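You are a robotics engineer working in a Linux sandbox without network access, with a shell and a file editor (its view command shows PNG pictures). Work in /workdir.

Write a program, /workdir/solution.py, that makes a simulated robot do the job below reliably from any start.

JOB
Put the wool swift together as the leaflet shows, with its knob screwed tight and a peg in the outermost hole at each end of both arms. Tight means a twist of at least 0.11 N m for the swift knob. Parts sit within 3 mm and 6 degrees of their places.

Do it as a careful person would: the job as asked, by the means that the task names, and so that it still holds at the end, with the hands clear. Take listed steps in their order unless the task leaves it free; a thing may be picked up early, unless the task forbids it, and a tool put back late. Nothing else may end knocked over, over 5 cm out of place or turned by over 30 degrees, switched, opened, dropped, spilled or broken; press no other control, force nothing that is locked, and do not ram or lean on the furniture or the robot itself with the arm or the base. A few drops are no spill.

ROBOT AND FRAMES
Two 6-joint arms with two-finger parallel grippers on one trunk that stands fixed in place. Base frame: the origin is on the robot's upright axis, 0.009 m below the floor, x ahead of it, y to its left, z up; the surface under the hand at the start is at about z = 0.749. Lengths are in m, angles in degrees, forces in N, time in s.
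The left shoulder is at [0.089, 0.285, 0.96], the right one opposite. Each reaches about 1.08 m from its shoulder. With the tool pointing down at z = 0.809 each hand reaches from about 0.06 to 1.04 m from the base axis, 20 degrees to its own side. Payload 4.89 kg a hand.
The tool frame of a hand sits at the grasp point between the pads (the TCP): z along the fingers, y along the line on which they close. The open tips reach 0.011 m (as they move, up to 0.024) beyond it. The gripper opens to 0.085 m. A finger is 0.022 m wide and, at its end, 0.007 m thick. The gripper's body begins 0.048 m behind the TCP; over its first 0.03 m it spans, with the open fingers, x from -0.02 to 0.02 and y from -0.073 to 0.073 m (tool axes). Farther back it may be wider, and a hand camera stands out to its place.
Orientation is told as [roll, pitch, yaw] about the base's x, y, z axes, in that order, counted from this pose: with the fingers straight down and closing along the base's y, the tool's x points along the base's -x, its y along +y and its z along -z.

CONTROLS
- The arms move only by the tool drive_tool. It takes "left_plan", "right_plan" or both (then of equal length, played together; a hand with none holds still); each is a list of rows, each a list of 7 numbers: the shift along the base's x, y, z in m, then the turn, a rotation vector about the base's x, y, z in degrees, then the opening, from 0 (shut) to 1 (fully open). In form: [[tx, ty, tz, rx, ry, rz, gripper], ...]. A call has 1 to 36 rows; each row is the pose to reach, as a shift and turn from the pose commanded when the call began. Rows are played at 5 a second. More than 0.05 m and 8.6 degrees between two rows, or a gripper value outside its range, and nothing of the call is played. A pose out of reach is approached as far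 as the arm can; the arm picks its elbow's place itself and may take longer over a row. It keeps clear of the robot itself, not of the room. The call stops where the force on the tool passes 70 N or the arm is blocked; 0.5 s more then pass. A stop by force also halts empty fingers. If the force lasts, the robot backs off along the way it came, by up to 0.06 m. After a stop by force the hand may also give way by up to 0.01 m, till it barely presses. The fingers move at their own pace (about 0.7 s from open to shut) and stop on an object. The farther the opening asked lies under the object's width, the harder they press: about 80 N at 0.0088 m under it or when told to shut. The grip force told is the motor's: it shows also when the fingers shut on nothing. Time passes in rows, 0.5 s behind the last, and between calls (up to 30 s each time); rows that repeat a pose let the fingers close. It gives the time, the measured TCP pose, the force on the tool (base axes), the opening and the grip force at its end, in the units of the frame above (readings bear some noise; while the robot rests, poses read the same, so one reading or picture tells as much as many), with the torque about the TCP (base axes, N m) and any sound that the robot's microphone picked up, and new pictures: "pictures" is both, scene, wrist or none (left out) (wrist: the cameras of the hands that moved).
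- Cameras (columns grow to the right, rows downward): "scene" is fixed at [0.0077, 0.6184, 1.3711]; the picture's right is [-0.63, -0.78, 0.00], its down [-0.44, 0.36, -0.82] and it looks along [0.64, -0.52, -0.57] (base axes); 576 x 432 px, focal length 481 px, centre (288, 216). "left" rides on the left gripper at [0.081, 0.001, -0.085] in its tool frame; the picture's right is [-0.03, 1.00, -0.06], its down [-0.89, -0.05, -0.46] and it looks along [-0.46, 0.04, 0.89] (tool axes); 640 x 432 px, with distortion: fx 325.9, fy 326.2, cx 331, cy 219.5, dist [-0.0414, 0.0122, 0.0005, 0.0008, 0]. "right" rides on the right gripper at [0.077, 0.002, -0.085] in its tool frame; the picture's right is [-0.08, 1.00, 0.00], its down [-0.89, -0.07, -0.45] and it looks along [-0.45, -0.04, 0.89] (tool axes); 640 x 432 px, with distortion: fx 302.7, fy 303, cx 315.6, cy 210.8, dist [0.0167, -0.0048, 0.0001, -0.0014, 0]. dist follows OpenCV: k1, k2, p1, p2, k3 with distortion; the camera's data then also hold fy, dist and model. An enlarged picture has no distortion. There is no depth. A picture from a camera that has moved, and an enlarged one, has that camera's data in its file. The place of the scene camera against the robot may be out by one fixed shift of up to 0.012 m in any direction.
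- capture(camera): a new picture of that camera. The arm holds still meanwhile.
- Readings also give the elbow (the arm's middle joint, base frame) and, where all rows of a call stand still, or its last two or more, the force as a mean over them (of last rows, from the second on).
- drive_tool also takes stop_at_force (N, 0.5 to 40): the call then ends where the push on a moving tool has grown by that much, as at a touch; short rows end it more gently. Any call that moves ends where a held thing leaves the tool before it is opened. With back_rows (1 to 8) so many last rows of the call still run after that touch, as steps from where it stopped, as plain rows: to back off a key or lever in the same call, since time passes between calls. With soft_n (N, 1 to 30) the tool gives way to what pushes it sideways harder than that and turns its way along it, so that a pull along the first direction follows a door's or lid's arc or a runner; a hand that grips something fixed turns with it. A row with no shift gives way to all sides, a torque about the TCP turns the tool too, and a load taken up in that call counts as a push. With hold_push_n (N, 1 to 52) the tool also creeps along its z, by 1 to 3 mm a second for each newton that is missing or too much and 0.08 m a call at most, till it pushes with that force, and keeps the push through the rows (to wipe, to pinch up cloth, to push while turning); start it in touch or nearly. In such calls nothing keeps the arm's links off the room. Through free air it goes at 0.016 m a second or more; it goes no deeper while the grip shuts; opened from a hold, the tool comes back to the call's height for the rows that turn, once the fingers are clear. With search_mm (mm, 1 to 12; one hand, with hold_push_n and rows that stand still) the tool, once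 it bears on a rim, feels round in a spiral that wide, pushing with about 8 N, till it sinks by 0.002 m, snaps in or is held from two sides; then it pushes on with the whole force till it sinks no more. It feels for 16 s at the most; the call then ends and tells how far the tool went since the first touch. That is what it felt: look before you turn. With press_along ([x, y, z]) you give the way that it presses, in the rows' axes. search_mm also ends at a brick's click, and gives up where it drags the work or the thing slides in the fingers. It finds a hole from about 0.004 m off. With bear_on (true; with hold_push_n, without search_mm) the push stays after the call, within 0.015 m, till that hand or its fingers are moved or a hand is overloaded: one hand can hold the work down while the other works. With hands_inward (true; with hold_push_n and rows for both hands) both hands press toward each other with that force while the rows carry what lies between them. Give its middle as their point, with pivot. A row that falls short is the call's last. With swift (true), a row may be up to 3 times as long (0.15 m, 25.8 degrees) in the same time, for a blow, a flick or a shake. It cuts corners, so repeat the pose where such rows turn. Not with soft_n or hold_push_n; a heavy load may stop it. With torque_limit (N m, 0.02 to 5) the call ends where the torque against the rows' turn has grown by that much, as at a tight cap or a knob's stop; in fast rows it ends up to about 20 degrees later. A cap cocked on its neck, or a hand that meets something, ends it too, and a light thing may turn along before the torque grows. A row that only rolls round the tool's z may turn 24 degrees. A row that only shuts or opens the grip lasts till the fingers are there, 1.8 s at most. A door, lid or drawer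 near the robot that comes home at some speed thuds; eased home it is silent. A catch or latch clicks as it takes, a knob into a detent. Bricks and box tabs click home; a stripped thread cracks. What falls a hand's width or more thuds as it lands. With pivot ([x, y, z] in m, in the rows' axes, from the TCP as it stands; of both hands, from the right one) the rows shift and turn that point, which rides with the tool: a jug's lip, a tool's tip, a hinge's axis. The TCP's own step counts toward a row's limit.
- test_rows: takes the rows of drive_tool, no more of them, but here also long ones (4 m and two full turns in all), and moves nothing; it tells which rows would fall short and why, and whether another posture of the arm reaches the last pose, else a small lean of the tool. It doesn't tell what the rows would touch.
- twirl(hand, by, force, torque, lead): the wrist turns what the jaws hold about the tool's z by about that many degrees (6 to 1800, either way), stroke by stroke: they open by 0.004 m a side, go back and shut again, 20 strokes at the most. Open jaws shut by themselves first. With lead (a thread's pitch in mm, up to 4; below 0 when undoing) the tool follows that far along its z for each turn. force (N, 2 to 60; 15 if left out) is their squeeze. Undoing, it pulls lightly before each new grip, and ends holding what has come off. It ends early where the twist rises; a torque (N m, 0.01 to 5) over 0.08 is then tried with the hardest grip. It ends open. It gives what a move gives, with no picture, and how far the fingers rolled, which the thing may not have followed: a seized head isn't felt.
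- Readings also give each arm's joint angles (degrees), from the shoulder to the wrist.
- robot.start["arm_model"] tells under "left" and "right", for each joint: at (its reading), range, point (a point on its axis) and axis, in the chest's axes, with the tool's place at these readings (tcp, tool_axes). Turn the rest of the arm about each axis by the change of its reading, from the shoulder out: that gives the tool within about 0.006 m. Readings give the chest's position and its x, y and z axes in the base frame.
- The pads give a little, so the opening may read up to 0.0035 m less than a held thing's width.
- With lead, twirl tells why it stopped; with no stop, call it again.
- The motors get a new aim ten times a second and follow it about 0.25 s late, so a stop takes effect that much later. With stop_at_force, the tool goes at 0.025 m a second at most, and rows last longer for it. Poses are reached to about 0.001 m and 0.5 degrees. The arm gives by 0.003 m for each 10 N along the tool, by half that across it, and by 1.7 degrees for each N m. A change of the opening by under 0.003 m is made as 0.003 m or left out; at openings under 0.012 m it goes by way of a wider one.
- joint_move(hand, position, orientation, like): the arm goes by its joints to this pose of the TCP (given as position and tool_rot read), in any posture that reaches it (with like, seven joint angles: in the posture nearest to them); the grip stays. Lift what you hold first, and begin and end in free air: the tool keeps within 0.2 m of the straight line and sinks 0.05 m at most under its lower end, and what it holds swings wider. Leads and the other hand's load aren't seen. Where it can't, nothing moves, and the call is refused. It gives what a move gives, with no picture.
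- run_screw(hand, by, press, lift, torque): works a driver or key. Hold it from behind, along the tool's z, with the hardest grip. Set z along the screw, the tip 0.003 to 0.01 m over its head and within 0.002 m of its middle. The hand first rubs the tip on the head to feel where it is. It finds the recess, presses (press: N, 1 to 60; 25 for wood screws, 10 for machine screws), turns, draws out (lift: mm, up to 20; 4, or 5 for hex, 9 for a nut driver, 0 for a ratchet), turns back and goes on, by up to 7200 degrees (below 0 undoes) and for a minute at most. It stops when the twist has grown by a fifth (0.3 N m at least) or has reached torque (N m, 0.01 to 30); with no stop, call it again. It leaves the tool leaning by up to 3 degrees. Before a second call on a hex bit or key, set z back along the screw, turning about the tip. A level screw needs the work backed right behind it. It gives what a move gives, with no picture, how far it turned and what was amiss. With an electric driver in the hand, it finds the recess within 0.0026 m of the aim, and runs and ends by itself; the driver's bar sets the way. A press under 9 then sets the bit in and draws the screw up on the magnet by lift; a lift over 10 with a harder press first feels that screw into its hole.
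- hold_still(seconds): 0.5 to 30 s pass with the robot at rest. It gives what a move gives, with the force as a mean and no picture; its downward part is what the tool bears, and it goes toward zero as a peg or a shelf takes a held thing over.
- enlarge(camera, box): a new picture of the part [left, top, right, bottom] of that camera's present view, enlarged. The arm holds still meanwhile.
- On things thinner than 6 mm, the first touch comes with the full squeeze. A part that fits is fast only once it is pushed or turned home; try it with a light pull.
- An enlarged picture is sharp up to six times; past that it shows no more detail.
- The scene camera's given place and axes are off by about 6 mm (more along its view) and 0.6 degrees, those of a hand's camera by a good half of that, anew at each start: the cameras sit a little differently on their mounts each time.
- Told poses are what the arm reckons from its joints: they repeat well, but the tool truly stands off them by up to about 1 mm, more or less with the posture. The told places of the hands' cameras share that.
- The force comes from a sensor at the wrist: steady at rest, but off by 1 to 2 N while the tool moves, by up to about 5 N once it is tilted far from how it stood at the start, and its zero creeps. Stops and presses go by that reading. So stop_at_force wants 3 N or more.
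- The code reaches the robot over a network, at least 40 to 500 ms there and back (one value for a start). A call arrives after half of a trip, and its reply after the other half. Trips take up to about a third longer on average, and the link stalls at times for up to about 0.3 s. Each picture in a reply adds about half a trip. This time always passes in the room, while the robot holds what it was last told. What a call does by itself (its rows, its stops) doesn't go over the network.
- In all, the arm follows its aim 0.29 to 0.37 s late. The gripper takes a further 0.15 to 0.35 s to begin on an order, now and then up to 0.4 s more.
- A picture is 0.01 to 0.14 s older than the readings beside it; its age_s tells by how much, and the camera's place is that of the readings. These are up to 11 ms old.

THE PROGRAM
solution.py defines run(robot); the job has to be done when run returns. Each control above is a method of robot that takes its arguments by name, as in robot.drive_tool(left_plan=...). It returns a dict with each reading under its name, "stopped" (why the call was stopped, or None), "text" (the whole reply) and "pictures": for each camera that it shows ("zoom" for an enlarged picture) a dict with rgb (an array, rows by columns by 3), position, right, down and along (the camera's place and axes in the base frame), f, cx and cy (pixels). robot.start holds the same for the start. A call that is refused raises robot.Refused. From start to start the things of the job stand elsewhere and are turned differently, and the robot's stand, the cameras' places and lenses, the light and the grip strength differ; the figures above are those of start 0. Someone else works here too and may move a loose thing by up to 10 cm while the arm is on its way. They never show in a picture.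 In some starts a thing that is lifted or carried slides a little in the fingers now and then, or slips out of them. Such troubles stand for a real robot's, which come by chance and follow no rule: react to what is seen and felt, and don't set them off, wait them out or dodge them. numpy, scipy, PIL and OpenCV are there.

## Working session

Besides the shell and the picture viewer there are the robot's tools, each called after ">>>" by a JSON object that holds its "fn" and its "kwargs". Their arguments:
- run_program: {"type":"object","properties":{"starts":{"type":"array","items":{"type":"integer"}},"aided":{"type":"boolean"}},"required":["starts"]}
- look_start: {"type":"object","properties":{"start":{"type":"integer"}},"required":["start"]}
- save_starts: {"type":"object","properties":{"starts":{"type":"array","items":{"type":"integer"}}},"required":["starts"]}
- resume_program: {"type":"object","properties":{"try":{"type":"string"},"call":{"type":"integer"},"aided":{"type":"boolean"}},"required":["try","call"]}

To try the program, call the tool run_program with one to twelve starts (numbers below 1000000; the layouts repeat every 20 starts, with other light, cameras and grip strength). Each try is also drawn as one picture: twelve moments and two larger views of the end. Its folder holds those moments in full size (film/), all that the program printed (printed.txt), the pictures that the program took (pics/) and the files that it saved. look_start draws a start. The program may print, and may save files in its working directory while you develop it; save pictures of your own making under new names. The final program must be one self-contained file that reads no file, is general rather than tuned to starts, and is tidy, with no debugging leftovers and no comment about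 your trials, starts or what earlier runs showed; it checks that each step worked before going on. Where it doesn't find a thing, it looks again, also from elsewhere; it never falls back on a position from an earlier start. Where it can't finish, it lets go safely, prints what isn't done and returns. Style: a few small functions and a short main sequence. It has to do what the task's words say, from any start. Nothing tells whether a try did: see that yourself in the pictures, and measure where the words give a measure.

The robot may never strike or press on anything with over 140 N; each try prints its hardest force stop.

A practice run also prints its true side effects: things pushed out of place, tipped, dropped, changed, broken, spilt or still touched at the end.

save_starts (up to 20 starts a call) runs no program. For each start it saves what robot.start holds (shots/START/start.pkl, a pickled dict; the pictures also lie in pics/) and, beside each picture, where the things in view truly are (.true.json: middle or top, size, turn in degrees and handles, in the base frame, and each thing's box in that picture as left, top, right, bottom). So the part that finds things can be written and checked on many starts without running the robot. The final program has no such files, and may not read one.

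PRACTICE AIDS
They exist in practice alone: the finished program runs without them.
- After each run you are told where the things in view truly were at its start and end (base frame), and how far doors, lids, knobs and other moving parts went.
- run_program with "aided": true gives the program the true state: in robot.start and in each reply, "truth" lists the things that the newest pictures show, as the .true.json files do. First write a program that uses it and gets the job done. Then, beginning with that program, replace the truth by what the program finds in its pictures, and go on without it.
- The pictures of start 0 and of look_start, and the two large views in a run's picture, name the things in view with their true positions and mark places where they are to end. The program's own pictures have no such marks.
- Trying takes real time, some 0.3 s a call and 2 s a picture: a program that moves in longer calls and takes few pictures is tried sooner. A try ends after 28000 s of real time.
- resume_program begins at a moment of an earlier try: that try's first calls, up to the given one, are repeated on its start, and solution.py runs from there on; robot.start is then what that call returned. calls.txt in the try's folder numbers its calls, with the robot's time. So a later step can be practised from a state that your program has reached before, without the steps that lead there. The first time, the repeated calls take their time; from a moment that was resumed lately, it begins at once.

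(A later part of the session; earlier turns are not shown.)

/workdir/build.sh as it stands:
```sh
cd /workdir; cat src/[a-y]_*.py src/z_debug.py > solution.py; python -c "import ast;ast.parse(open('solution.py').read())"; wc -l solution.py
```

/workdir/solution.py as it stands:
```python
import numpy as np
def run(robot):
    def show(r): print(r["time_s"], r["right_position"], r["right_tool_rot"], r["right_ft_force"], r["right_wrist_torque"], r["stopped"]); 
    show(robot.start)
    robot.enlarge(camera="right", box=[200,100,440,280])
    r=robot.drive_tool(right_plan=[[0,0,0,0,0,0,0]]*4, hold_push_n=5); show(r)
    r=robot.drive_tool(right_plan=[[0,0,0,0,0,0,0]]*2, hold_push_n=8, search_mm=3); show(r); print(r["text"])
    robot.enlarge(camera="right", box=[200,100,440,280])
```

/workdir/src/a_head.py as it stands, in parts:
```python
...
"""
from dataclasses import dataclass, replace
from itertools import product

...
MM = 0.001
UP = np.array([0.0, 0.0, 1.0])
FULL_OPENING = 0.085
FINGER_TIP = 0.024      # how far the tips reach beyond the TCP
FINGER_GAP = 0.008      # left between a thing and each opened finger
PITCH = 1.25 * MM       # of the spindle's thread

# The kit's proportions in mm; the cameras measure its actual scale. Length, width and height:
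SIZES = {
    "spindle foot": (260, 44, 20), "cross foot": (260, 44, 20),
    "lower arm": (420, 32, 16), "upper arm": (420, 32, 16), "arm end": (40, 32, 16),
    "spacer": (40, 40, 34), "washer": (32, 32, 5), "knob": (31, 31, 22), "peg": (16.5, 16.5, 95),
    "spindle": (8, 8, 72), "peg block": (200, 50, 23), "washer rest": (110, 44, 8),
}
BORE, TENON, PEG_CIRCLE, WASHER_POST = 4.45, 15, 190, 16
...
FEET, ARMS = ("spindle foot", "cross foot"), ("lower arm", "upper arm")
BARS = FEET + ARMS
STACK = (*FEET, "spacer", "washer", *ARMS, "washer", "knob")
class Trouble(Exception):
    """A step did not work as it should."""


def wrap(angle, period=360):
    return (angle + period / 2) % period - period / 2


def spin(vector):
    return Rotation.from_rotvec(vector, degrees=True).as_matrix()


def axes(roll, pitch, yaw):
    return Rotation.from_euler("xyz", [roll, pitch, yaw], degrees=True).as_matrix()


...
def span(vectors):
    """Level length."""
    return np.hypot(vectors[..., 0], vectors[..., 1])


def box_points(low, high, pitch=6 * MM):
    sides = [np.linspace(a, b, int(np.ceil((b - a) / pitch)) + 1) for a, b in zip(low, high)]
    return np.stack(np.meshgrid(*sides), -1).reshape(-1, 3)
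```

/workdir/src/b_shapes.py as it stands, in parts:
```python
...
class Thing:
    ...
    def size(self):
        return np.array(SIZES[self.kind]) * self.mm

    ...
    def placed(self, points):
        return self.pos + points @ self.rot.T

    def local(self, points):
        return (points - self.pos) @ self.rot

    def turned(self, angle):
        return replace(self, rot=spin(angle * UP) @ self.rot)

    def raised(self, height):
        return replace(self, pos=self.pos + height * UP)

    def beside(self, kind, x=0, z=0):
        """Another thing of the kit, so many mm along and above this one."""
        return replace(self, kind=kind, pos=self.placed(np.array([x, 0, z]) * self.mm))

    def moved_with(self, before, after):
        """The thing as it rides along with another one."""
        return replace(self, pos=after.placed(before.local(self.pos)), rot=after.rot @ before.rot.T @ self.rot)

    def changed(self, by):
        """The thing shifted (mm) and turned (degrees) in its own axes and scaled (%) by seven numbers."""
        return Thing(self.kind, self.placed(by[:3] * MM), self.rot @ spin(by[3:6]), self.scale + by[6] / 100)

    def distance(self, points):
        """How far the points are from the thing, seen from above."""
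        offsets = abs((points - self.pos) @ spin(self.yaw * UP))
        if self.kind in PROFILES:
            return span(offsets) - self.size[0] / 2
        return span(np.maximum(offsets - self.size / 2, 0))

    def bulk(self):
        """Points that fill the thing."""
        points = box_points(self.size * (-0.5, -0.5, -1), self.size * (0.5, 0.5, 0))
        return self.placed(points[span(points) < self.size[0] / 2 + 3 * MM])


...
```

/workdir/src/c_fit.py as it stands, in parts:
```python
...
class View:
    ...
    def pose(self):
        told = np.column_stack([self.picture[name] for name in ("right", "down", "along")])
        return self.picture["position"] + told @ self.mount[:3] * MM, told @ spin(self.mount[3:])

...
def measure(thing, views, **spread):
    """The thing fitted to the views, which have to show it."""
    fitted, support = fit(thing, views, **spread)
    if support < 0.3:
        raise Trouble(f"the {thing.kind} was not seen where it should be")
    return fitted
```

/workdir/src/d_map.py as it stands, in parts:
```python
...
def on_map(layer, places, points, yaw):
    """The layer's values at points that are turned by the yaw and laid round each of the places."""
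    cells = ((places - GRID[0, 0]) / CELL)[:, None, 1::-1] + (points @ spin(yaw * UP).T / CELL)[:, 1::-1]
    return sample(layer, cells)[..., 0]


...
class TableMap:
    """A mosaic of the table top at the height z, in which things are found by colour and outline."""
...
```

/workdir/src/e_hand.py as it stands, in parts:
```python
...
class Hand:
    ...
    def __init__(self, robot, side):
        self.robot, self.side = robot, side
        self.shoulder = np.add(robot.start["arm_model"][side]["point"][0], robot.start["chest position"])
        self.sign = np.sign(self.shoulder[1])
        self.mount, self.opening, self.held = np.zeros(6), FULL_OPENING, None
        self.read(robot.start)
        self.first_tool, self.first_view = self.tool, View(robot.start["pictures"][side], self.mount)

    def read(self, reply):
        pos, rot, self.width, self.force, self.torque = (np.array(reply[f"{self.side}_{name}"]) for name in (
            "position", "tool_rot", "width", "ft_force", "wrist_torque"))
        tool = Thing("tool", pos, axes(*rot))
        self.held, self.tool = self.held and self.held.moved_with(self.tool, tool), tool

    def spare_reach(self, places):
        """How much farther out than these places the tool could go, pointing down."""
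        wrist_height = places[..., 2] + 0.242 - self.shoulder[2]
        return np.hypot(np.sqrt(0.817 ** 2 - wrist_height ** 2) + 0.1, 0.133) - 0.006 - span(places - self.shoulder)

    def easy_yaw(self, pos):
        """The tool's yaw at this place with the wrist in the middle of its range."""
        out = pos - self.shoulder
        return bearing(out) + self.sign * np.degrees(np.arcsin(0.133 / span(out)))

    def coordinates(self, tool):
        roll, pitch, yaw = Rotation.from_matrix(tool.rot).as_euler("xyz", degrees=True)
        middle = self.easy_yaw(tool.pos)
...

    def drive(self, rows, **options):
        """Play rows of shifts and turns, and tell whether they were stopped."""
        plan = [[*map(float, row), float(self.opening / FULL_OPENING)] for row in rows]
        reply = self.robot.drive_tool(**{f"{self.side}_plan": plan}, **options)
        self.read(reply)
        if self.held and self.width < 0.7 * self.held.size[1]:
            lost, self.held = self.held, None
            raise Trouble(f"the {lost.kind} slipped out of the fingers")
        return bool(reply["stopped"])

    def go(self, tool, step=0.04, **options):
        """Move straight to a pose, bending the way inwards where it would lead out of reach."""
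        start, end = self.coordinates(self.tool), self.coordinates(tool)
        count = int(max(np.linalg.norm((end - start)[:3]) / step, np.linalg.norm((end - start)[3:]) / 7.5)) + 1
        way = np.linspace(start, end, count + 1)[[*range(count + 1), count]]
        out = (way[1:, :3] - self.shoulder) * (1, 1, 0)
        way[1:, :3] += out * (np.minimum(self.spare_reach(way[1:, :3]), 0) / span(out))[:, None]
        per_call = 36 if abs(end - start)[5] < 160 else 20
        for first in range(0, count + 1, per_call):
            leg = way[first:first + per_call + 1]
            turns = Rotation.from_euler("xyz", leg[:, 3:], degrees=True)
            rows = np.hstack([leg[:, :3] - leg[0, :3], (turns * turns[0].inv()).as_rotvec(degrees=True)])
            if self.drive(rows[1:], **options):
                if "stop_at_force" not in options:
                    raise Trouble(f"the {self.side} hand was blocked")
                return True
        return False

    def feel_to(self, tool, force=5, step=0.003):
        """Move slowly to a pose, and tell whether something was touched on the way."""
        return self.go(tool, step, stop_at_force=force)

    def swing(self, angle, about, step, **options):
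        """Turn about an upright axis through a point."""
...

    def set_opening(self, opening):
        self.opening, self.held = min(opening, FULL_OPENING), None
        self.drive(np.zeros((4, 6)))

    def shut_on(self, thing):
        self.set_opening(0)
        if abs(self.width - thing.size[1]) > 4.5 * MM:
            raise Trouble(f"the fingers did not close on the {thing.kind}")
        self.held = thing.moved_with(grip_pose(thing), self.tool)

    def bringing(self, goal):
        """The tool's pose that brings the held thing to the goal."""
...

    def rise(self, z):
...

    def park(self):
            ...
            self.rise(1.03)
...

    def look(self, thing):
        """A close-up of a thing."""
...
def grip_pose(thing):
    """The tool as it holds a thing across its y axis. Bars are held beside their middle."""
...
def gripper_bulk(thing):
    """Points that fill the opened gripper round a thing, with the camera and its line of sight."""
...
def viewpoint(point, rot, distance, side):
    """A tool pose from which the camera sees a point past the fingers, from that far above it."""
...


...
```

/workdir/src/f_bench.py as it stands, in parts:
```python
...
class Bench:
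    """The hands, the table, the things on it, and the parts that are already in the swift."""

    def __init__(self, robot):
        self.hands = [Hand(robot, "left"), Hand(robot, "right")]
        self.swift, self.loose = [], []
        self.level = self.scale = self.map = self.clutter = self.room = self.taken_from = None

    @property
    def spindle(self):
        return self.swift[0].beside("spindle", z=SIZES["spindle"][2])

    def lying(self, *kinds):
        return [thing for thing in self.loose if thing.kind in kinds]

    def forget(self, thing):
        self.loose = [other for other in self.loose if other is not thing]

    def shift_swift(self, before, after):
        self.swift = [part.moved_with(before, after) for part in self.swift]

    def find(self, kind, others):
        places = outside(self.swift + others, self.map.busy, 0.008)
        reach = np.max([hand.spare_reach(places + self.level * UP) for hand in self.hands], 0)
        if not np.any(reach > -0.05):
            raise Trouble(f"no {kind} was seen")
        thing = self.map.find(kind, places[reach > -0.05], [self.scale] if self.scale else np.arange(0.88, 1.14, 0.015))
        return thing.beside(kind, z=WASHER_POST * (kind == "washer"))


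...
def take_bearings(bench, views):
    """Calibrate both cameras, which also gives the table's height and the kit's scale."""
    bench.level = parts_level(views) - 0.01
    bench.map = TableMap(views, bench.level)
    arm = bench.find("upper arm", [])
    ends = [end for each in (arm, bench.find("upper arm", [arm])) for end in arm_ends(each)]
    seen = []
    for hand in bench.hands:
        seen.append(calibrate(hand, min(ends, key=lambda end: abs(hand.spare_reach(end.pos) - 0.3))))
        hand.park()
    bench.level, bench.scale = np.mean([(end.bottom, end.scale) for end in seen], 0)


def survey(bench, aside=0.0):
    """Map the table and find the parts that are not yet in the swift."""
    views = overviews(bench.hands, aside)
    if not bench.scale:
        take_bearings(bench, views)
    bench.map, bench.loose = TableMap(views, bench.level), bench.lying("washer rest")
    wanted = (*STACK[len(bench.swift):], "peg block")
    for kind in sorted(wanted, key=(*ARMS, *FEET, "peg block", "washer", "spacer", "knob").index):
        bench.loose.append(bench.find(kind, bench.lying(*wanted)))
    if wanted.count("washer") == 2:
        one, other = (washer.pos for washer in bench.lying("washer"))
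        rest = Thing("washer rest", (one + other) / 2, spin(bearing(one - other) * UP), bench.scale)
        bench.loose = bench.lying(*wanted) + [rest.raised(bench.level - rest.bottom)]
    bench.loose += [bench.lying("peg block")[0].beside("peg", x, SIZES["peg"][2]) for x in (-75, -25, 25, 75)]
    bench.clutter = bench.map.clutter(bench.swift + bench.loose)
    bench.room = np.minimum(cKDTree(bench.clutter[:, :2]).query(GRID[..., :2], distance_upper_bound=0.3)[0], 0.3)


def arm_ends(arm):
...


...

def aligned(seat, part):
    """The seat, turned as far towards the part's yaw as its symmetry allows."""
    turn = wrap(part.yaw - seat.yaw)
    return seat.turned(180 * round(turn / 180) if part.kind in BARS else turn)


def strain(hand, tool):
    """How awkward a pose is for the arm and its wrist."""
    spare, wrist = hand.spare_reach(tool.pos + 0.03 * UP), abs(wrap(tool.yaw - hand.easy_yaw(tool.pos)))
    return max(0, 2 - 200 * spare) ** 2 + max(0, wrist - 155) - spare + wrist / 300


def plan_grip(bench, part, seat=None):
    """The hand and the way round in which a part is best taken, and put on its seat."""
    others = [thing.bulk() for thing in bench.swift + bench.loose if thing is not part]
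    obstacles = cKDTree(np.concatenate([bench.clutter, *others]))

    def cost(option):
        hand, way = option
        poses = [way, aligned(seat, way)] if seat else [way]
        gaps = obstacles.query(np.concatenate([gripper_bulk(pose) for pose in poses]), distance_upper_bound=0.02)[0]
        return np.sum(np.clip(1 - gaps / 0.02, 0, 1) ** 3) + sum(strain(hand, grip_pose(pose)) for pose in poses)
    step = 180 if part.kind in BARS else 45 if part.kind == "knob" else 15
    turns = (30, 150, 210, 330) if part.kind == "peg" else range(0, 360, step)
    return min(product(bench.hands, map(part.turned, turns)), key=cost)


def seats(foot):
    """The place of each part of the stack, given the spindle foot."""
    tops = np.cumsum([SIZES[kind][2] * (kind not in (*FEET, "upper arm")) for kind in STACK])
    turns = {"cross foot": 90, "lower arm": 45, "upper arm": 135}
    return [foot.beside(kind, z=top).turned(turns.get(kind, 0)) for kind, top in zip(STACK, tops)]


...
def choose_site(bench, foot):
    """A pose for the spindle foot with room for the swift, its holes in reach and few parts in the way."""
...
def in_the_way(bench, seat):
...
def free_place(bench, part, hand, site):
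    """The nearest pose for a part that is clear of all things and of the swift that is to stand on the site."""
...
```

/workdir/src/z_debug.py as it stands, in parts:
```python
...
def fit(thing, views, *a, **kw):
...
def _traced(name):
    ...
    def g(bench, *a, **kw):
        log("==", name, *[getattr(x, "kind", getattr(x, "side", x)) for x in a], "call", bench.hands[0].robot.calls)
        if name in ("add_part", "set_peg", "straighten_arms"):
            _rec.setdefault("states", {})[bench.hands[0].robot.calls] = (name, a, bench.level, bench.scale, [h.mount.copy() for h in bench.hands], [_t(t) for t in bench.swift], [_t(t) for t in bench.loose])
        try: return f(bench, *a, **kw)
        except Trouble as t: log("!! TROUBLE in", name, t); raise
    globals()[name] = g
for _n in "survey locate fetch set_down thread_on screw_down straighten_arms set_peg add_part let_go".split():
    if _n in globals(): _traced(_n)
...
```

```bash
cd /workdir && cp -r src work/src_018 && python - <<'EOF'
import re
def sub(path, old, new, count=1):
    s = open(path).read()
    assert old in s, (path, old)
    open(path, "w").write(s.replace(old, new, count))

sub("src/a_head.py", "from dataclasses import dataclass, replace\n", "from contextlib import suppress\nfrom dataclasses import dataclass, replace\nfrom functools import partial\n")
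sub("src/a_head.py", '''    """A step did not work as it should."""
''', '''    """A step did not work as it should."""


class Slip(Trouble):
    """A part has left the fingers."""
''')
sub("src/b_shapes.py", '''    @property
    def tilt(self):
        return np.degrees(np.arccos(np.clip(self.rot[2, 2], -1, 1)))

    @property
    def bottom(self):
        return self.pos[2] - self.size[2] - TENON * self.mm * (self.kind == "peg")
''', '''    @property
    def base(self):
        """The middle of its lower end."""
        return self.placed(-(self.size[2] + TENON * self.mm * (self.kind == "peg")) * UP)
''')
sub("src/b_shapes.py", '''    def beside(self, kind''', '''    def standing_at(self, z):
        return self.raised(z - self.base[2])

    def upright(self):
        return replace(self, rot=spin(self.yaw * UP))

    def beside(self, kind''')
sub("src/b_shapes.py", "abs((points - self.pos) @ spin(self.yaw * UP))", "abs(self.upright().local(points))")

sub("src/e_hand.py", 'raise Trouble(f"the {lost.kind} slipped', 'raise Slip(f"the {lost.kind} slipped')
sub("src/e_hand.py", '''    def go(self, tool, step=0.04, **options):
        """Move straight to a pose, bending the way inwards where it would lead out of reach."""
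        start, end = self.coordinates(self.tool), self.coordinates(tool)
        count = int(max(np.linalg.norm((end - start)[:3]) / step, np.linalg.norm((end - start)[3:]) / 7.5)) + 1
        way = np.linspace(start, end, count + 1)[[*range(count + 1), count]]
        out = (way[1:, :3] - self.shoulder) * (1, 1, 0)
        way[1:, :3] += out * (np.minimum(self.spare_reach(way[1:, :3]), 0) / span(out))[:, None]
        per_call = 36 if abs(end - start)[5] < 160 else 20
        for first in range(0, count + 1, per_call):
''', '''    def way_to(self, tool, step):
        """The straight way to a pose, bent inwards where it would lead out of reach."""
        start, end = self.coordinates(self.tool), self.coordinates(tool)
        count = int(max(np.linalg.norm((end - start)[:3]) / step, np.linalg.norm((end - start)[3:]) / 7.5)) + 1
        way = np.linspace(start, end, count + 1)[[*range(count + 1), count]]
        out = (way[1:, :3] - self.shoulder) * (1, 1, 0)
        way[1:, :3] += out * (np.minimum(self.spare_reach(way[1:, :3]), 0) / span(out))[:, None]
        return way

    def sweep(self, tool):
        """Points that the gripper and its load pass on the way to a pose."""
        points = box_points((-0.1, -0.05, 0), (0.01, 0.05, 0), 0.02)
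        if self.held:
            points = np.vstack([points, self.tool.local(self.held.bulk())])
        return np.array([row[:3] + points @ axes(*row[3:]).T for row in self.way_to(tool, 0.02)])

    def go(self, tool, step=0.04, **options):
        way = self.way_to(tool, step)
        per_call = 36 if np.ptp(way[:, 5]) < 160 else 20
        for first in range(0, len(way) - 1, per_call):
''')
sub("src/e_hand.py", '''    def set_opening(self, opening):
        self.opening, self.held = min(opening, FULL_OPENING), None
        self.drive(np.zeros((4, 6)))

    def shut_on(self, thing):
        self.set_opening(0)
        if abs(self.width - thing.size[1]) > 4.5 * MM:
            raise Trouble(f"the fingers did not close on the {thing.kind}")
        self.held = thing.moved_with(grip_pose(thing), self.tool)
''', '''    def aim(self, point):
        """Nudge the hand till the lower end of the held thing is right above a point."""
        for _ in range(10):
            miss = (point - self.held.base) * (1, 1, 0)
            if span(miss) < 0.3 * MM:
                break
            self.drive([[*miss / 2, 0, 0, 0]] * 2)

    def shut_on(self, thing):
        """Grip a thing. The pads square it up between them, but leave its pitch as it is."""
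        self.shut = True
        self.drive(np.zeros((4, 6)))
        if abs(self.width - thing.size[1]) > 4.5 * MM:
            raise Trouble(f"the fingers did not close on the {thing.kind}")
        pitch = Rotation.from_matrix(self.tool.rot.T @ thing.rot).as_rotvec(degrees=True) * (0, 1, 0)
        place = self.tool.placed(self.tool.local(thing.pos) * (1, 0, 1))
        self.held = replace(thing, pos=place, rot=self.tool.rot @ spin(pitch))

    def release(self):
        self.shut, self.held = False, None
        self.drive(np.zeros((4, 6)))
''')
sub("src/e_hand.py", "self.mount, self.opening, self.held = np.zeros(6), FULL_OPENING, None", "self.mount, self.opening, self.shut, self.held = np.zeros(6), FULL_OPENING, False, None")
sub("src/e_hand.py", "plan = [[*map(float, row), float(self.opening / FULL_OPENING)] for row in rows]", "plan = [[*map(float, row), 0 if self.shut else float(self.opening / FULL_OPENING)] for row in rows]")

sub("src/f_bench.py", "[(end.bottom, end.scale)", "[(end.base[2], end.scale)")
sub("src/f_bench.py", "rest.raised(bench.level - rest.bottom)", "rest.standing_at(bench.level)")
sub("src/f_bench.py", "self.swift, self.loose = [], []", "self.swift, self.loose, self.tight = [], [], False")
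s = open("src/f_bench.py").read()
a, b = s.index("def aligned"), s.index("def strain")
s = s[:a] + '''def ways_round(thing):
    """The turns of a thing that make no difference to it and suit the fingers."""
    step = 180 if thing.kind in BARS else 45 if thing.kind == "knob" else 15
    return map(thing.turned, (30, 150, 210, 330) if thing.kind == "peg" else range(0, 360, step))


''' + s[b:]
a, b = s.index("def plan_grip"), s.index("def seats")
s = s[:a] + '''def plan_grip(bench, part, seat=None):
    """The hand, and the ways round, in which a part is best taken and put on its seat."""
    others = [thing.bulk() for thing in bench.swift + bench.loose if thing is not part]
    obstacles = cKDTree(np.concatenate([bench.clutter, *others]))

    def cost(hand, way):
        gaps = obstacles.query(gripper_bulk(way), distance_upper_bound=0.02)[0]
        return np.sum(np.clip(1 - gaps / 0.02, 0, 1) ** 3) + strain(hand, grip_pose(way))
    plans = [(hand, *(min(ways_round(pose), key=partial(cost, hand)) for pose in (part, seat or part)))
             for hand in bench.hands]
    return min(plans, key=lambda plan: sum(cost(plan[0], way) for way in plan[1:]))


''' + s[b:]
s = s.replace('''    bench.map, bench.loose = TableMap(views, bench.level), bench.lying("washer rest")
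''', '''    bench.map, bench.loose = TableMap(views, bench.level), bench.lying("washer rest")
    if len(bench.swift) == 1:
        bench.swift.clear()
''')
open("src/f_bench.py", "w").write(s)
EOF
cat > src/g_handling.py <<'EOF'

# ---------------------------------------------------------------- handling parts

# Shifts (mm) along and across the fingers and turns (degrees) to try where a part catches.
WIGGLES = [(0, 0, 0), (0.5, 0, 0.7), (-0.5, 0, -0.7), (0, 0.5, 1.4), (0, -0.5, -1.4),
           (1.1, 0, 0), (-1.1, 0, 0), (0, 1.1, 0), (0, -1.1, 0)]


def travel(bench, hand, pose, ray=UP):
    """Move to where a ray from a pose is high enough to pass over the kit, and if need be over the leaflet."""
    for other in bench.hands:
        if other is not hand:
            other.park()
    hang = hand.tool.pos[2] - hand.held.base[2] if hand.held else FINGER_TIP
    for top in (max(thing.pos[2] for thing in bench.loose + bench.swift), bench.level + 0.25):
        goal = replace(pose, pos=pose.pos + ray * (top + hang + 0.02 - pose.pos[2]))
        if on_map(bench.room, np.zeros((1, 3)), hand.sweep(goal)[:, ::3].reshape(-1, 3), 0).min() > 0.02:
            break
    hand.rise(goal.pos[2])
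    hand.go(goal)


def descend(hand, pose):
    if hand.feel_to(pose, step=0.005):
        raise Trouble(f"the {hand.side} hand met something on its way down")


def side_views(bench, hand, thing, yaw):
    """Two close-ups of a thing, which together also tell its height."""
    views = []
    for side in (-0.3, 0.3):
        near, far = (viewpoint(thing.pos, spin(yaw * UP), distance, side) for distance in (0, 1))
        travel(bench, hand, near, far.pos - near.pos)
        views.append(hand.look(thing))
    return views


def look_alikes(kind):
    return next(kinds for kinds in (FEET, ARMS, [kind]) if kind in kinds)


def identify(bench, thing, seat=None):
    """Measure a thing that the map shows, and tell it from its twin. None if it is not there."""
    hand, way, _ = plan_grip(bench, thing, seat)
    views = side_views(bench, hand, thing, way.yaw)
    guesses = [replace(thing, kind=kind) for kind in look_alikes(thing.kind)]
    guesses += [thing.standing_at(bench.level)] * (thing.kind == "washer")
    spread = (8 if thing.kind == "peg" else 5, 4, 1), (0, 0, 1.5 if thing.kind in BARS else 15 * (thing.kind == "knob"))
    part, support = max((fit(guess, views, *spread) for guess in guesses), key=lambda found: found[1])
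    bench.forget(thing)
    if support < 0.35:
        return None
    for twin in bench.lying(part.kind):
        twin.kind = thing.kind
    bench.loose.append(part)
    return part


def locate(bench, kind, seat=None):
    """The loose part of this kind that lies nearest to the swift."""
    def rank(thing):
        return thing.kind != kind, min((other.distance(thing.pos) for other in bench.swift), default=0)
    for thing in sorted(bench.lying(*look_alikes(kind)), key=rank):
        part = identify(bench, thing, seat)
        if part and part.kind == kind:
            return part
    raise Trouble(f"no {kind} was seen")


def grip(bench, hand, part):
    """Come down on a part, make sure that it is still there, and shut the fingers on it."""
    tool = grip_pose(part)
    hand.opening = part.size[1] + 2 * FINGER_GAP
    travel(bench, hand, tool)
    descend(hand, tool.raised(part.pos[2] + FINGER_TIP + 0.012 - tool.pos[2]))
    part = measure(part, [hand.look(part)], shift=(2, 2, 0), turn=(0, 0, part.kind in BARS))
    descend(hand, grip_pose(part))
    hand.shut_on(part)


def fetch(bench, part, seat):
    """Take a loose part. Returns the hand that holds it, and the seat turned to suit that hand."""
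    hand, way, seat = plan_grip(bench, part, seat)
    grip(bench, hand, way)
    bench.forget(part)
    bench.taken_from = hand.held
    return hand, seat


def check_hold(hand, *views):
    """Measure how the part sits in the fingers. It counts as having slid only if that fits clearly better."""
    part, views = hand.held, [hand.look(hand.held), *views]
    firm, support = fit(part, views, (2, 0.5, 1), (0.5, 1.5 * (part.kind not in BARS), 0.3))
    slid, rival = fit(part, views, (7, 0.5, 6), (0.5, 7, 0.3))
    hand.held = (part, firm, slid)[np.argmax([0.3, support, rival - 0.12])]


def poise(hand, entry):
    """Bring the held part to just above the pose in which it enters its place."""
    descend(hand, hand.bringing(entry.raised(0.003)))
    hand.aim(entry.base)


def lower(hand, z):
    """Lower the held part till it rests, and tell whether its lower end got down to the height z."""
    gap, before = hand.held.base[2] - z, np.inf
    with suppress(Slip):
        while 2.5 * MM < gap < before - 2 * MM:
            hand.feel_to(hand.tool.raised(-gap - 5 * MM))
            gap, before = hand.held.base[2] - z, gap
    return gap < 5 * MM or not hand.held


def wiggled(seat):
    return (seat.changed(np.array([x, y, 0, 0, 0, turn, 0])) for x, y, turn in WIGGLES)


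def put(bench, hand, seat, z):
    """Lower the held part on to its seat, over or into something that begins at the height z."""
    travel(bench, hand, hand.bringing(seat))
    for entry in wiggled(seat.standing_at(z)):
        descend(hand, hand.bringing(entry.raised(0.015)))
        check_hold(hand)
        poise(hand, entry)
        if lower(hand, seat.base[2]):
            return
        hand.rise(hand.bringing(entry).pos[2] + 0.015)
    raise Trouble(f"the {seat.kind} did not go down to its place")


def set_down(bench, hand, place):
    """Put the held part on the table, or back on its rest."""
    put(bench, hand, place, place.base[2] + (TENON * place.mm if place.kind == "peg" else 0.003))
    hand.release()
    bench.loose.append(place)


def clear_way(bench, seat, site):
    """Set aside the parts that lie where a bar of the swift has to go."""
    for thing in in_the_way(bench, seat):
        part = identify(bench, thing)
        if not part:
            raise Trouble(f"the {thing.kind} is no longer where it was")
        set_down(bench, *fetch(bench, part, free_place(bench, part, plan_grip(bench, part)[0], site)))


def let_go(bench):
    """Put back what a hand still holds, or failing that lay it down where it is, and open the fingers."""
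    for hand in bench.hands:
        if hand.held:
            with suppress(Trouble):
                set_down(bench, hand, bench.taken_from)
        if hand.held:
            lower(hand, bench.level)
        hand.release()

EOF
cat > src/h_job.py <<'EOF'

# ---------------------------------------------------------------- the job

def inspect(bench, seat, hand):
    """The part that sits on this seat, as measured in close-ups from one side or, failing that, another."""
    sway = 8 if seat.kind == "peg" else 3
    turn = 2 if seat.kind in BARS else 15 * (seat.kind == "knob")
    for yaw in (hand.tool.yaw, hand.easy_yaw(seat.pos) + 60):
        part, support = fit(seat, side_views(bench, hand, seat, yaw), (sway, sway, 2), (0, 0, turn))
        if support > 0.35 and abs(part.pos[2] - seat.pos[2]) < 3 * MM:
            return part
    raise Trouble(f"the {seat.kind} does not sit in its place")


def set_up_foot(bench):
    """Stand the spindle foot where there is room for the whole swift."""
    locate(bench, "lower arm")
    foot = locate(bench, "spindle foot")
    site = choose_site(bench, foot)
    clear_way(bench, site, site)
    if not np.allclose(site.placed(np.eye(3)), foot.placed(np.eye(3))):
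        hand, site = fetch(bench, foot, site)
        put(bench, hand, site, bench.level + 0.003)
        hand.release()
        foot = inspect(bench, site, hand)
    bench.forget(foot)
    bench.swift.append(foot)


def next_seat(bench):
    seat = seats(bench.swift[0])[len(bench.swift)]
    if seat.kind == "knob":
        return seat.standing_at(bench.spindle.pos[2] - 3.5 * MM)
    return replace(seat, rot=bench.swift[-1].turned(90).rot) if seat.kind == "upper arm" else seat


def wound_back(hand, knob):
    """The knob, turned so that the hand on it has a whole stroke ahead."""
    return knob.turned(hand.easy_yaw(knob.pos) + 162 - knob.yaw)


def stroke(hand):
    """Turn the held knob as far as the wrist goes, and tell whether it is tight. The push keeps the feet still."""
    resisted = any(hand.swing(-157.5, hand.held.pos, 4.5, hold_push_n=20, torque_limit=0.08) for _ in range(2))
    for _ in range(8 * resisted):
        if hand.torque[2] < TIGHT:
            hand.swing(-3, hand.held.pos, 0.8, hold_push_n=20)
    tight = hand.torque[2] >= TIGHT
    hand.drive(np.zeros((5, 6)), hold_push_n=2)
    return tight


def add_part(bench):
    """Put the next part of the stack on the spindle."""
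    seat = next_seat(bench)
    part = locate(bench, seat.kind, seat)
    clear_way(bench, seat, bench.swift[0])
    hand, seat = fetch(bench, part, seat)
    if seat.kind == "knob":
        seat = wound_back(hand, seat)
    tip = measure(bench.spindle, side_views(bench, hand, bench.spindle, seat.yaw), shift=(3, 3, 0.7))
    seat = seat.moved_with(bench.spindle, tip)
    bench.shift_swift(bench.spindle, tip)
    put(bench, hand, seat, tip.pos[2])
    if seat.kind == "knob" and hand.held:
        stroke(hand)
    hand.release()
    bench.swift.append(inspect(bench, seat, hand))


def tighten(bench):
    """Screw the knob down stroke by stroke."""
    knob = bench.swift[-1]
    hand = plan_grip(bench, knob)[0]
    knob = wound_back(hand, knob)
    grip(bench, hand, knob)
    for _ in range(12):
        tight = stroke(hand)
        knob = replace(knob, pos=hand.held.pos * (1, 1, 0) + (knob.pos[2] - PITCH * 315 / 360) * UP)
        hand.release()
        if tight:
            break
        hand.swing((knob.yaw - hand.tool.yaw) % 360, hand.tool.pos, 23)
        hand.go(grip_pose(knob))
        hand.shut_on(knob)
    else:
        hand.release()
        raise Trouble("the knob did not come tight")
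    bench.swift[-1] = inspect(bench, seats(bench.swift[0])[-1], hand)
    bench.tight = True


def enters(hand, end):
    """Sink the held peg in stages, and tell whether it went in. A peg that catches tips the arm with hardly any force."""
    for depth in (4, 8, TENON - 1):
        hand.feel_to(hand.tool.raised(end.pos[2] - depth * end.mm - hand.held.base[2]), 3.5, 0.0015)
        now, _ = fit(end, [hand.look(end.raised(0.02))], (0.7, 0.7, 4))
        if now.pos[2] < end.pos[2] - 2.5 * MM:
            return False
    return True


def set_peg(bench, end):
    """Stand a peg in the outermost hole at this end of an arm."""
    seat = end.beside("peg", z=SIZES["peg"][2])
    hand, way = fetch(bench, locate(bench, "peg", seat), seat)
    end = measure(end, side_views(bench, hand, end, way.yaw), shift=(4, 15, 2), turn=(0, 0, 5))
    travel(bench, hand, hand.bringing(way))
    for x, y, _ in WIGGLES:
        seat = replace(way, pos=end.pos + way.size[2] * UP)
        descend(hand, hand.bringing(seat.standing_at(end.pos[2] + 0.015)))
        view = hand.look(end.raised(0.02))
        check_hold(hand, view)
        end = measure(end, [view], shift=(1.5, 3, 0))
        seat = replace(way, pos=end.pos + way.size[2] * UP)
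        poise(hand, seat.changed(np.array([x, y, TENON * seat.scale, 0, 0, 0, 0])))
        if enters(hand, end):
            hand.release()
            bench.swift.append(inspect(bench, seat, hand))
            return
        hand.go(hand.tool.raised(0.02), 0.002)
    raise Trouble("a peg did not go into its hole")


def empty_ends(bench):
    ends = [end for arm in bench.swift if arm.kind in ARMS for end in arm_ends(arm)]
    return [end for end in ends if all(peg.distance(end.pos) > 0.05 for peg in bench.swift[len(STACK):])]


def check_pegs(bench):
    """Look once more at each peg; one that is gone is struck off."""
    for peg in bench.swift[len(STACK):]:
        hand = plan_grip(bench, peg)[0]
        try:
            inspect(bench, peg, hand)
        except Trouble:
            bench.swift.remove(peg)
            raise


def assemble(bench):
    """Do whatever is left of the job."""
    if not bench.swift:
        set_up_foot(bench)
    while len(bench.swift) < len(STACK):
        add_part(bench)
    if not bench.tight:
        tighten(bench)
    for end in empty_ends(bench):
        set_peg(bench, end)
    check_pegs(bench)


def run(robot):
    bench = Bench(robot)
    for aside in (0, 0.04, -0.04, 0.02, -0.02, 0.06):
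        try:
            survey(bench, aside)
            assemble(bench)
            break
        except (Trouble, robot.Refused) as trouble:
            print(f"Trouble: {trouble}.")
            let_go(bench)
    else:
        steps = [f"fit the {kind}" for kind in STACK] + ["tighten the knob"] + [f"set peg {n + 1}" for n in range(4)]
        print("Not done:", ", ".join(steps[len(bench.swift) + bench.tight:]))
    for hand in bench.hands:
        hand.park()
    for hand in bench.hands:
        hand.go(hand.first_tool)
EOF
python - <<'EOF'
s=open('/workdir/src/z_debug.py').read()
s=s.replace('"survey locate fetch set_down thread_on screw_down straighten_arms set_peg add_part let_go"','"survey locate fetch set_down put tighten inspect check_pegs set_peg add_part let_go set_up_foot"')
s=s.replace('(name, a, bench.level','(name, bench.level')
open('/workdir/src/z_debug.py','w').write(s)
EOF
grep -n "bottom\|set_opening\|aligned\|\.tilt" src/*.py; sh build.sh
```

```text
1215 solution.py
```

```bash
cd /workdir && python - <<'EOF'
def sub(path, old, new, count=1):
    s = open(path).read()
    assert old in s, (path, old)
    open(path, "w").write(s.replace(old, new, count))
sub("src/a_head.py", "PITCH = 1.25 * MM       # of the spindle's thread\n", "PITCH = 1.25 * MM       # of the spindle's thread\nTIGHT = 0.25            # N m, well over the twist asked for\n")
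s = open("src/h_job.py").read()
a, b = s.index("def enters"), s.index("def run")
s = s[:a] + '''def enters(hand, end):
    """Sink the held peg in stages and tell whether it went in. One that catches tips the arm with hardly any force."""
    with suppress(Slip):
        for depth in (4, 8, TENON - 1):
            hand.feel_to(hand.tool.raised(end.pos[2] - depth * end.mm - hand.held.base[2]), 3.5, 0.0015)
            now, _ = fit(end, [hand.look(end.raised(0.02))], (0.7, 0.7, 4))
            if now.pos[2] < end.pos[2] - 2.5 * MM:
                return False
    return True


def set_peg(bench, end):
    """Stand a peg in the outermost hole at this end of an arm."""
    seat = end.beside("peg", z=SIZES["peg"][2])
    hand, seat = fetch(bench, locate(bench, "peg", seat), seat)
    end = measure(end, side_views(bench, hand, end, seat.yaw), shift=(4, 15, 2), turn=(0, 0, 5))
    seat.pos = end.pos + seat.size[2] * UP
    travel(bench, hand, hand.bringing(seat))
    for wiggle in WIGGLES:
        descend(hand, hand.bringing(seat.standing_at(end.pos[2] + 0.015)))
        view = hand.look(end.raised(0.02))
        check_hold(hand, view)
        end = measure(end, [view], shift=(1.5, 3, 0))
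        seat.pos = end.pos + seat.size[2] * UP
        poise(hand, seat.standing_at(end.pos[2]), *wiggle)
        if enters(hand, end):
            hand.release()
            bench.swift.append(seat)
            return
        hand.go(hand.tool.raised(0.02), 0.002)
    raise Trouble("a peg did not go into its hole")


def empty_ends(bench):
    """The ends of the arms that have no peg. Pegs that were set earlier are looked at again."""
    for peg in bench.swift[len(STACK):]:
        try:
            inspect(bench, peg, plan_grip(bench, peg)[0])
        except Trouble:
            bench.swift.remove(peg)
    ends = [end for arm in bench.swift if arm.kind in ARMS for end in arm_ends(arm)]
    return [end for end in ends if all(peg.distance(end.pos) > 0.05 for peg in bench.swift[len(STACK):])]


def assemble(bench):
    """Do whatever is left of the job."""
    if not bench.swift:
        set_up_foot(bench)
    while len(bench.swift) < len(STACK):
        add_part(bench)
    if not bench.tight:
        tighten(bench)
    while ends := empty_ends(bench):
        for end in ends:
            set_peg(bench, end)


''' + s[b:]
s = s.replace("bench.spindle.pos[2] - 3.5 * MM", "bench.spindle.pos[2] - 4 * MM")
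s = s.replace("for yaw in (hand.tool.yaw, hand.easy_yaw(seat.pos) + 60):", "for yaw in (seat.yaw, hand.easy_yaw(seat.pos) + 60):")
open("src/h_job.py", "w").write(s)
sub("src/g_handling.py", '''def poise(hand, entry):
    """Bring the held part to just above the pose in which it enters its place."""
''', '''def poise(hand, entry, x, y, turn):
    """Bring the held part to just above the pose in which it enters its place."""
    entry = entry.changed(np.array([x, y, 0, 0, 0, turn, 0]))
''')
sub("src/g_handling.py", '''def wiggled(seat):
    return (seat.changed(np.array([x, y, 0, 0, 0, turn, 0])) for x, y, turn in WIGGLES)


''', '')
sub("src/g_handling.py", '''    for entry in wiggled(seat.standing_at(z)):
        descend(hand, hand.bringing(entry.raised(0.015)))
        check_hold(hand)
        poise(hand, entry)
''', '''    entry = seat.standing_at(z)
    for wiggle in WIGGLES:
        descend(hand, hand.bringing(entry.raised(0.015)))
        check_hold(hand)
        poise(hand, entry, *wiggle)
''')
EOF
sh build.sh; python --version; cat > work/names.py <<'EOF'
import ast,builtins,sys
src=open(sys.argv[1] if len(sys.argv)>1 else '/workdir/solution.py').read(); t=ast.parse(src)
defs=set(dir(builtins)); used=set(); attrs=set(); top=set()
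for n in ast.walk(t):
    if isinstance(n,(ast.FunctionDef,ast.ClassDef)): defs.add(n.name); top.add(n.name)
    elif isinstance(n,ast.Name): (used if isinstance(n.ctx,ast.Load) else defs).add(n.id)
    elif isinstance(n,ast.arg): defs.add(n.arg)
    elif isinstance(n,ast.alias): defs.add(n.asname or n.name); top.add(n.asname or n.name)
    elif isinstance(n,ast.ExceptHandler) and n.name: defs.add(n.name)
    elif isinstance(n,ast.Attribute): attrs.add(n.attr)
print('undefined',used-defs); print('unused',{n for n in top if n not in used|attrs and not n.startswith('__')}, {n for n in defs-used-attrs-set(dir(builtins))-top})
print('long',[i+1 for i,l in enumerate(src.split('\n')) if len(l)>120][:20])
EOF
python work/names.py
```

```text
1210 solution.py
Python 3.13.15
undefined set()
unused set() {'_eye', '_'}
long [1158, 1159, 1167, 1198, 1208, 1210]
```

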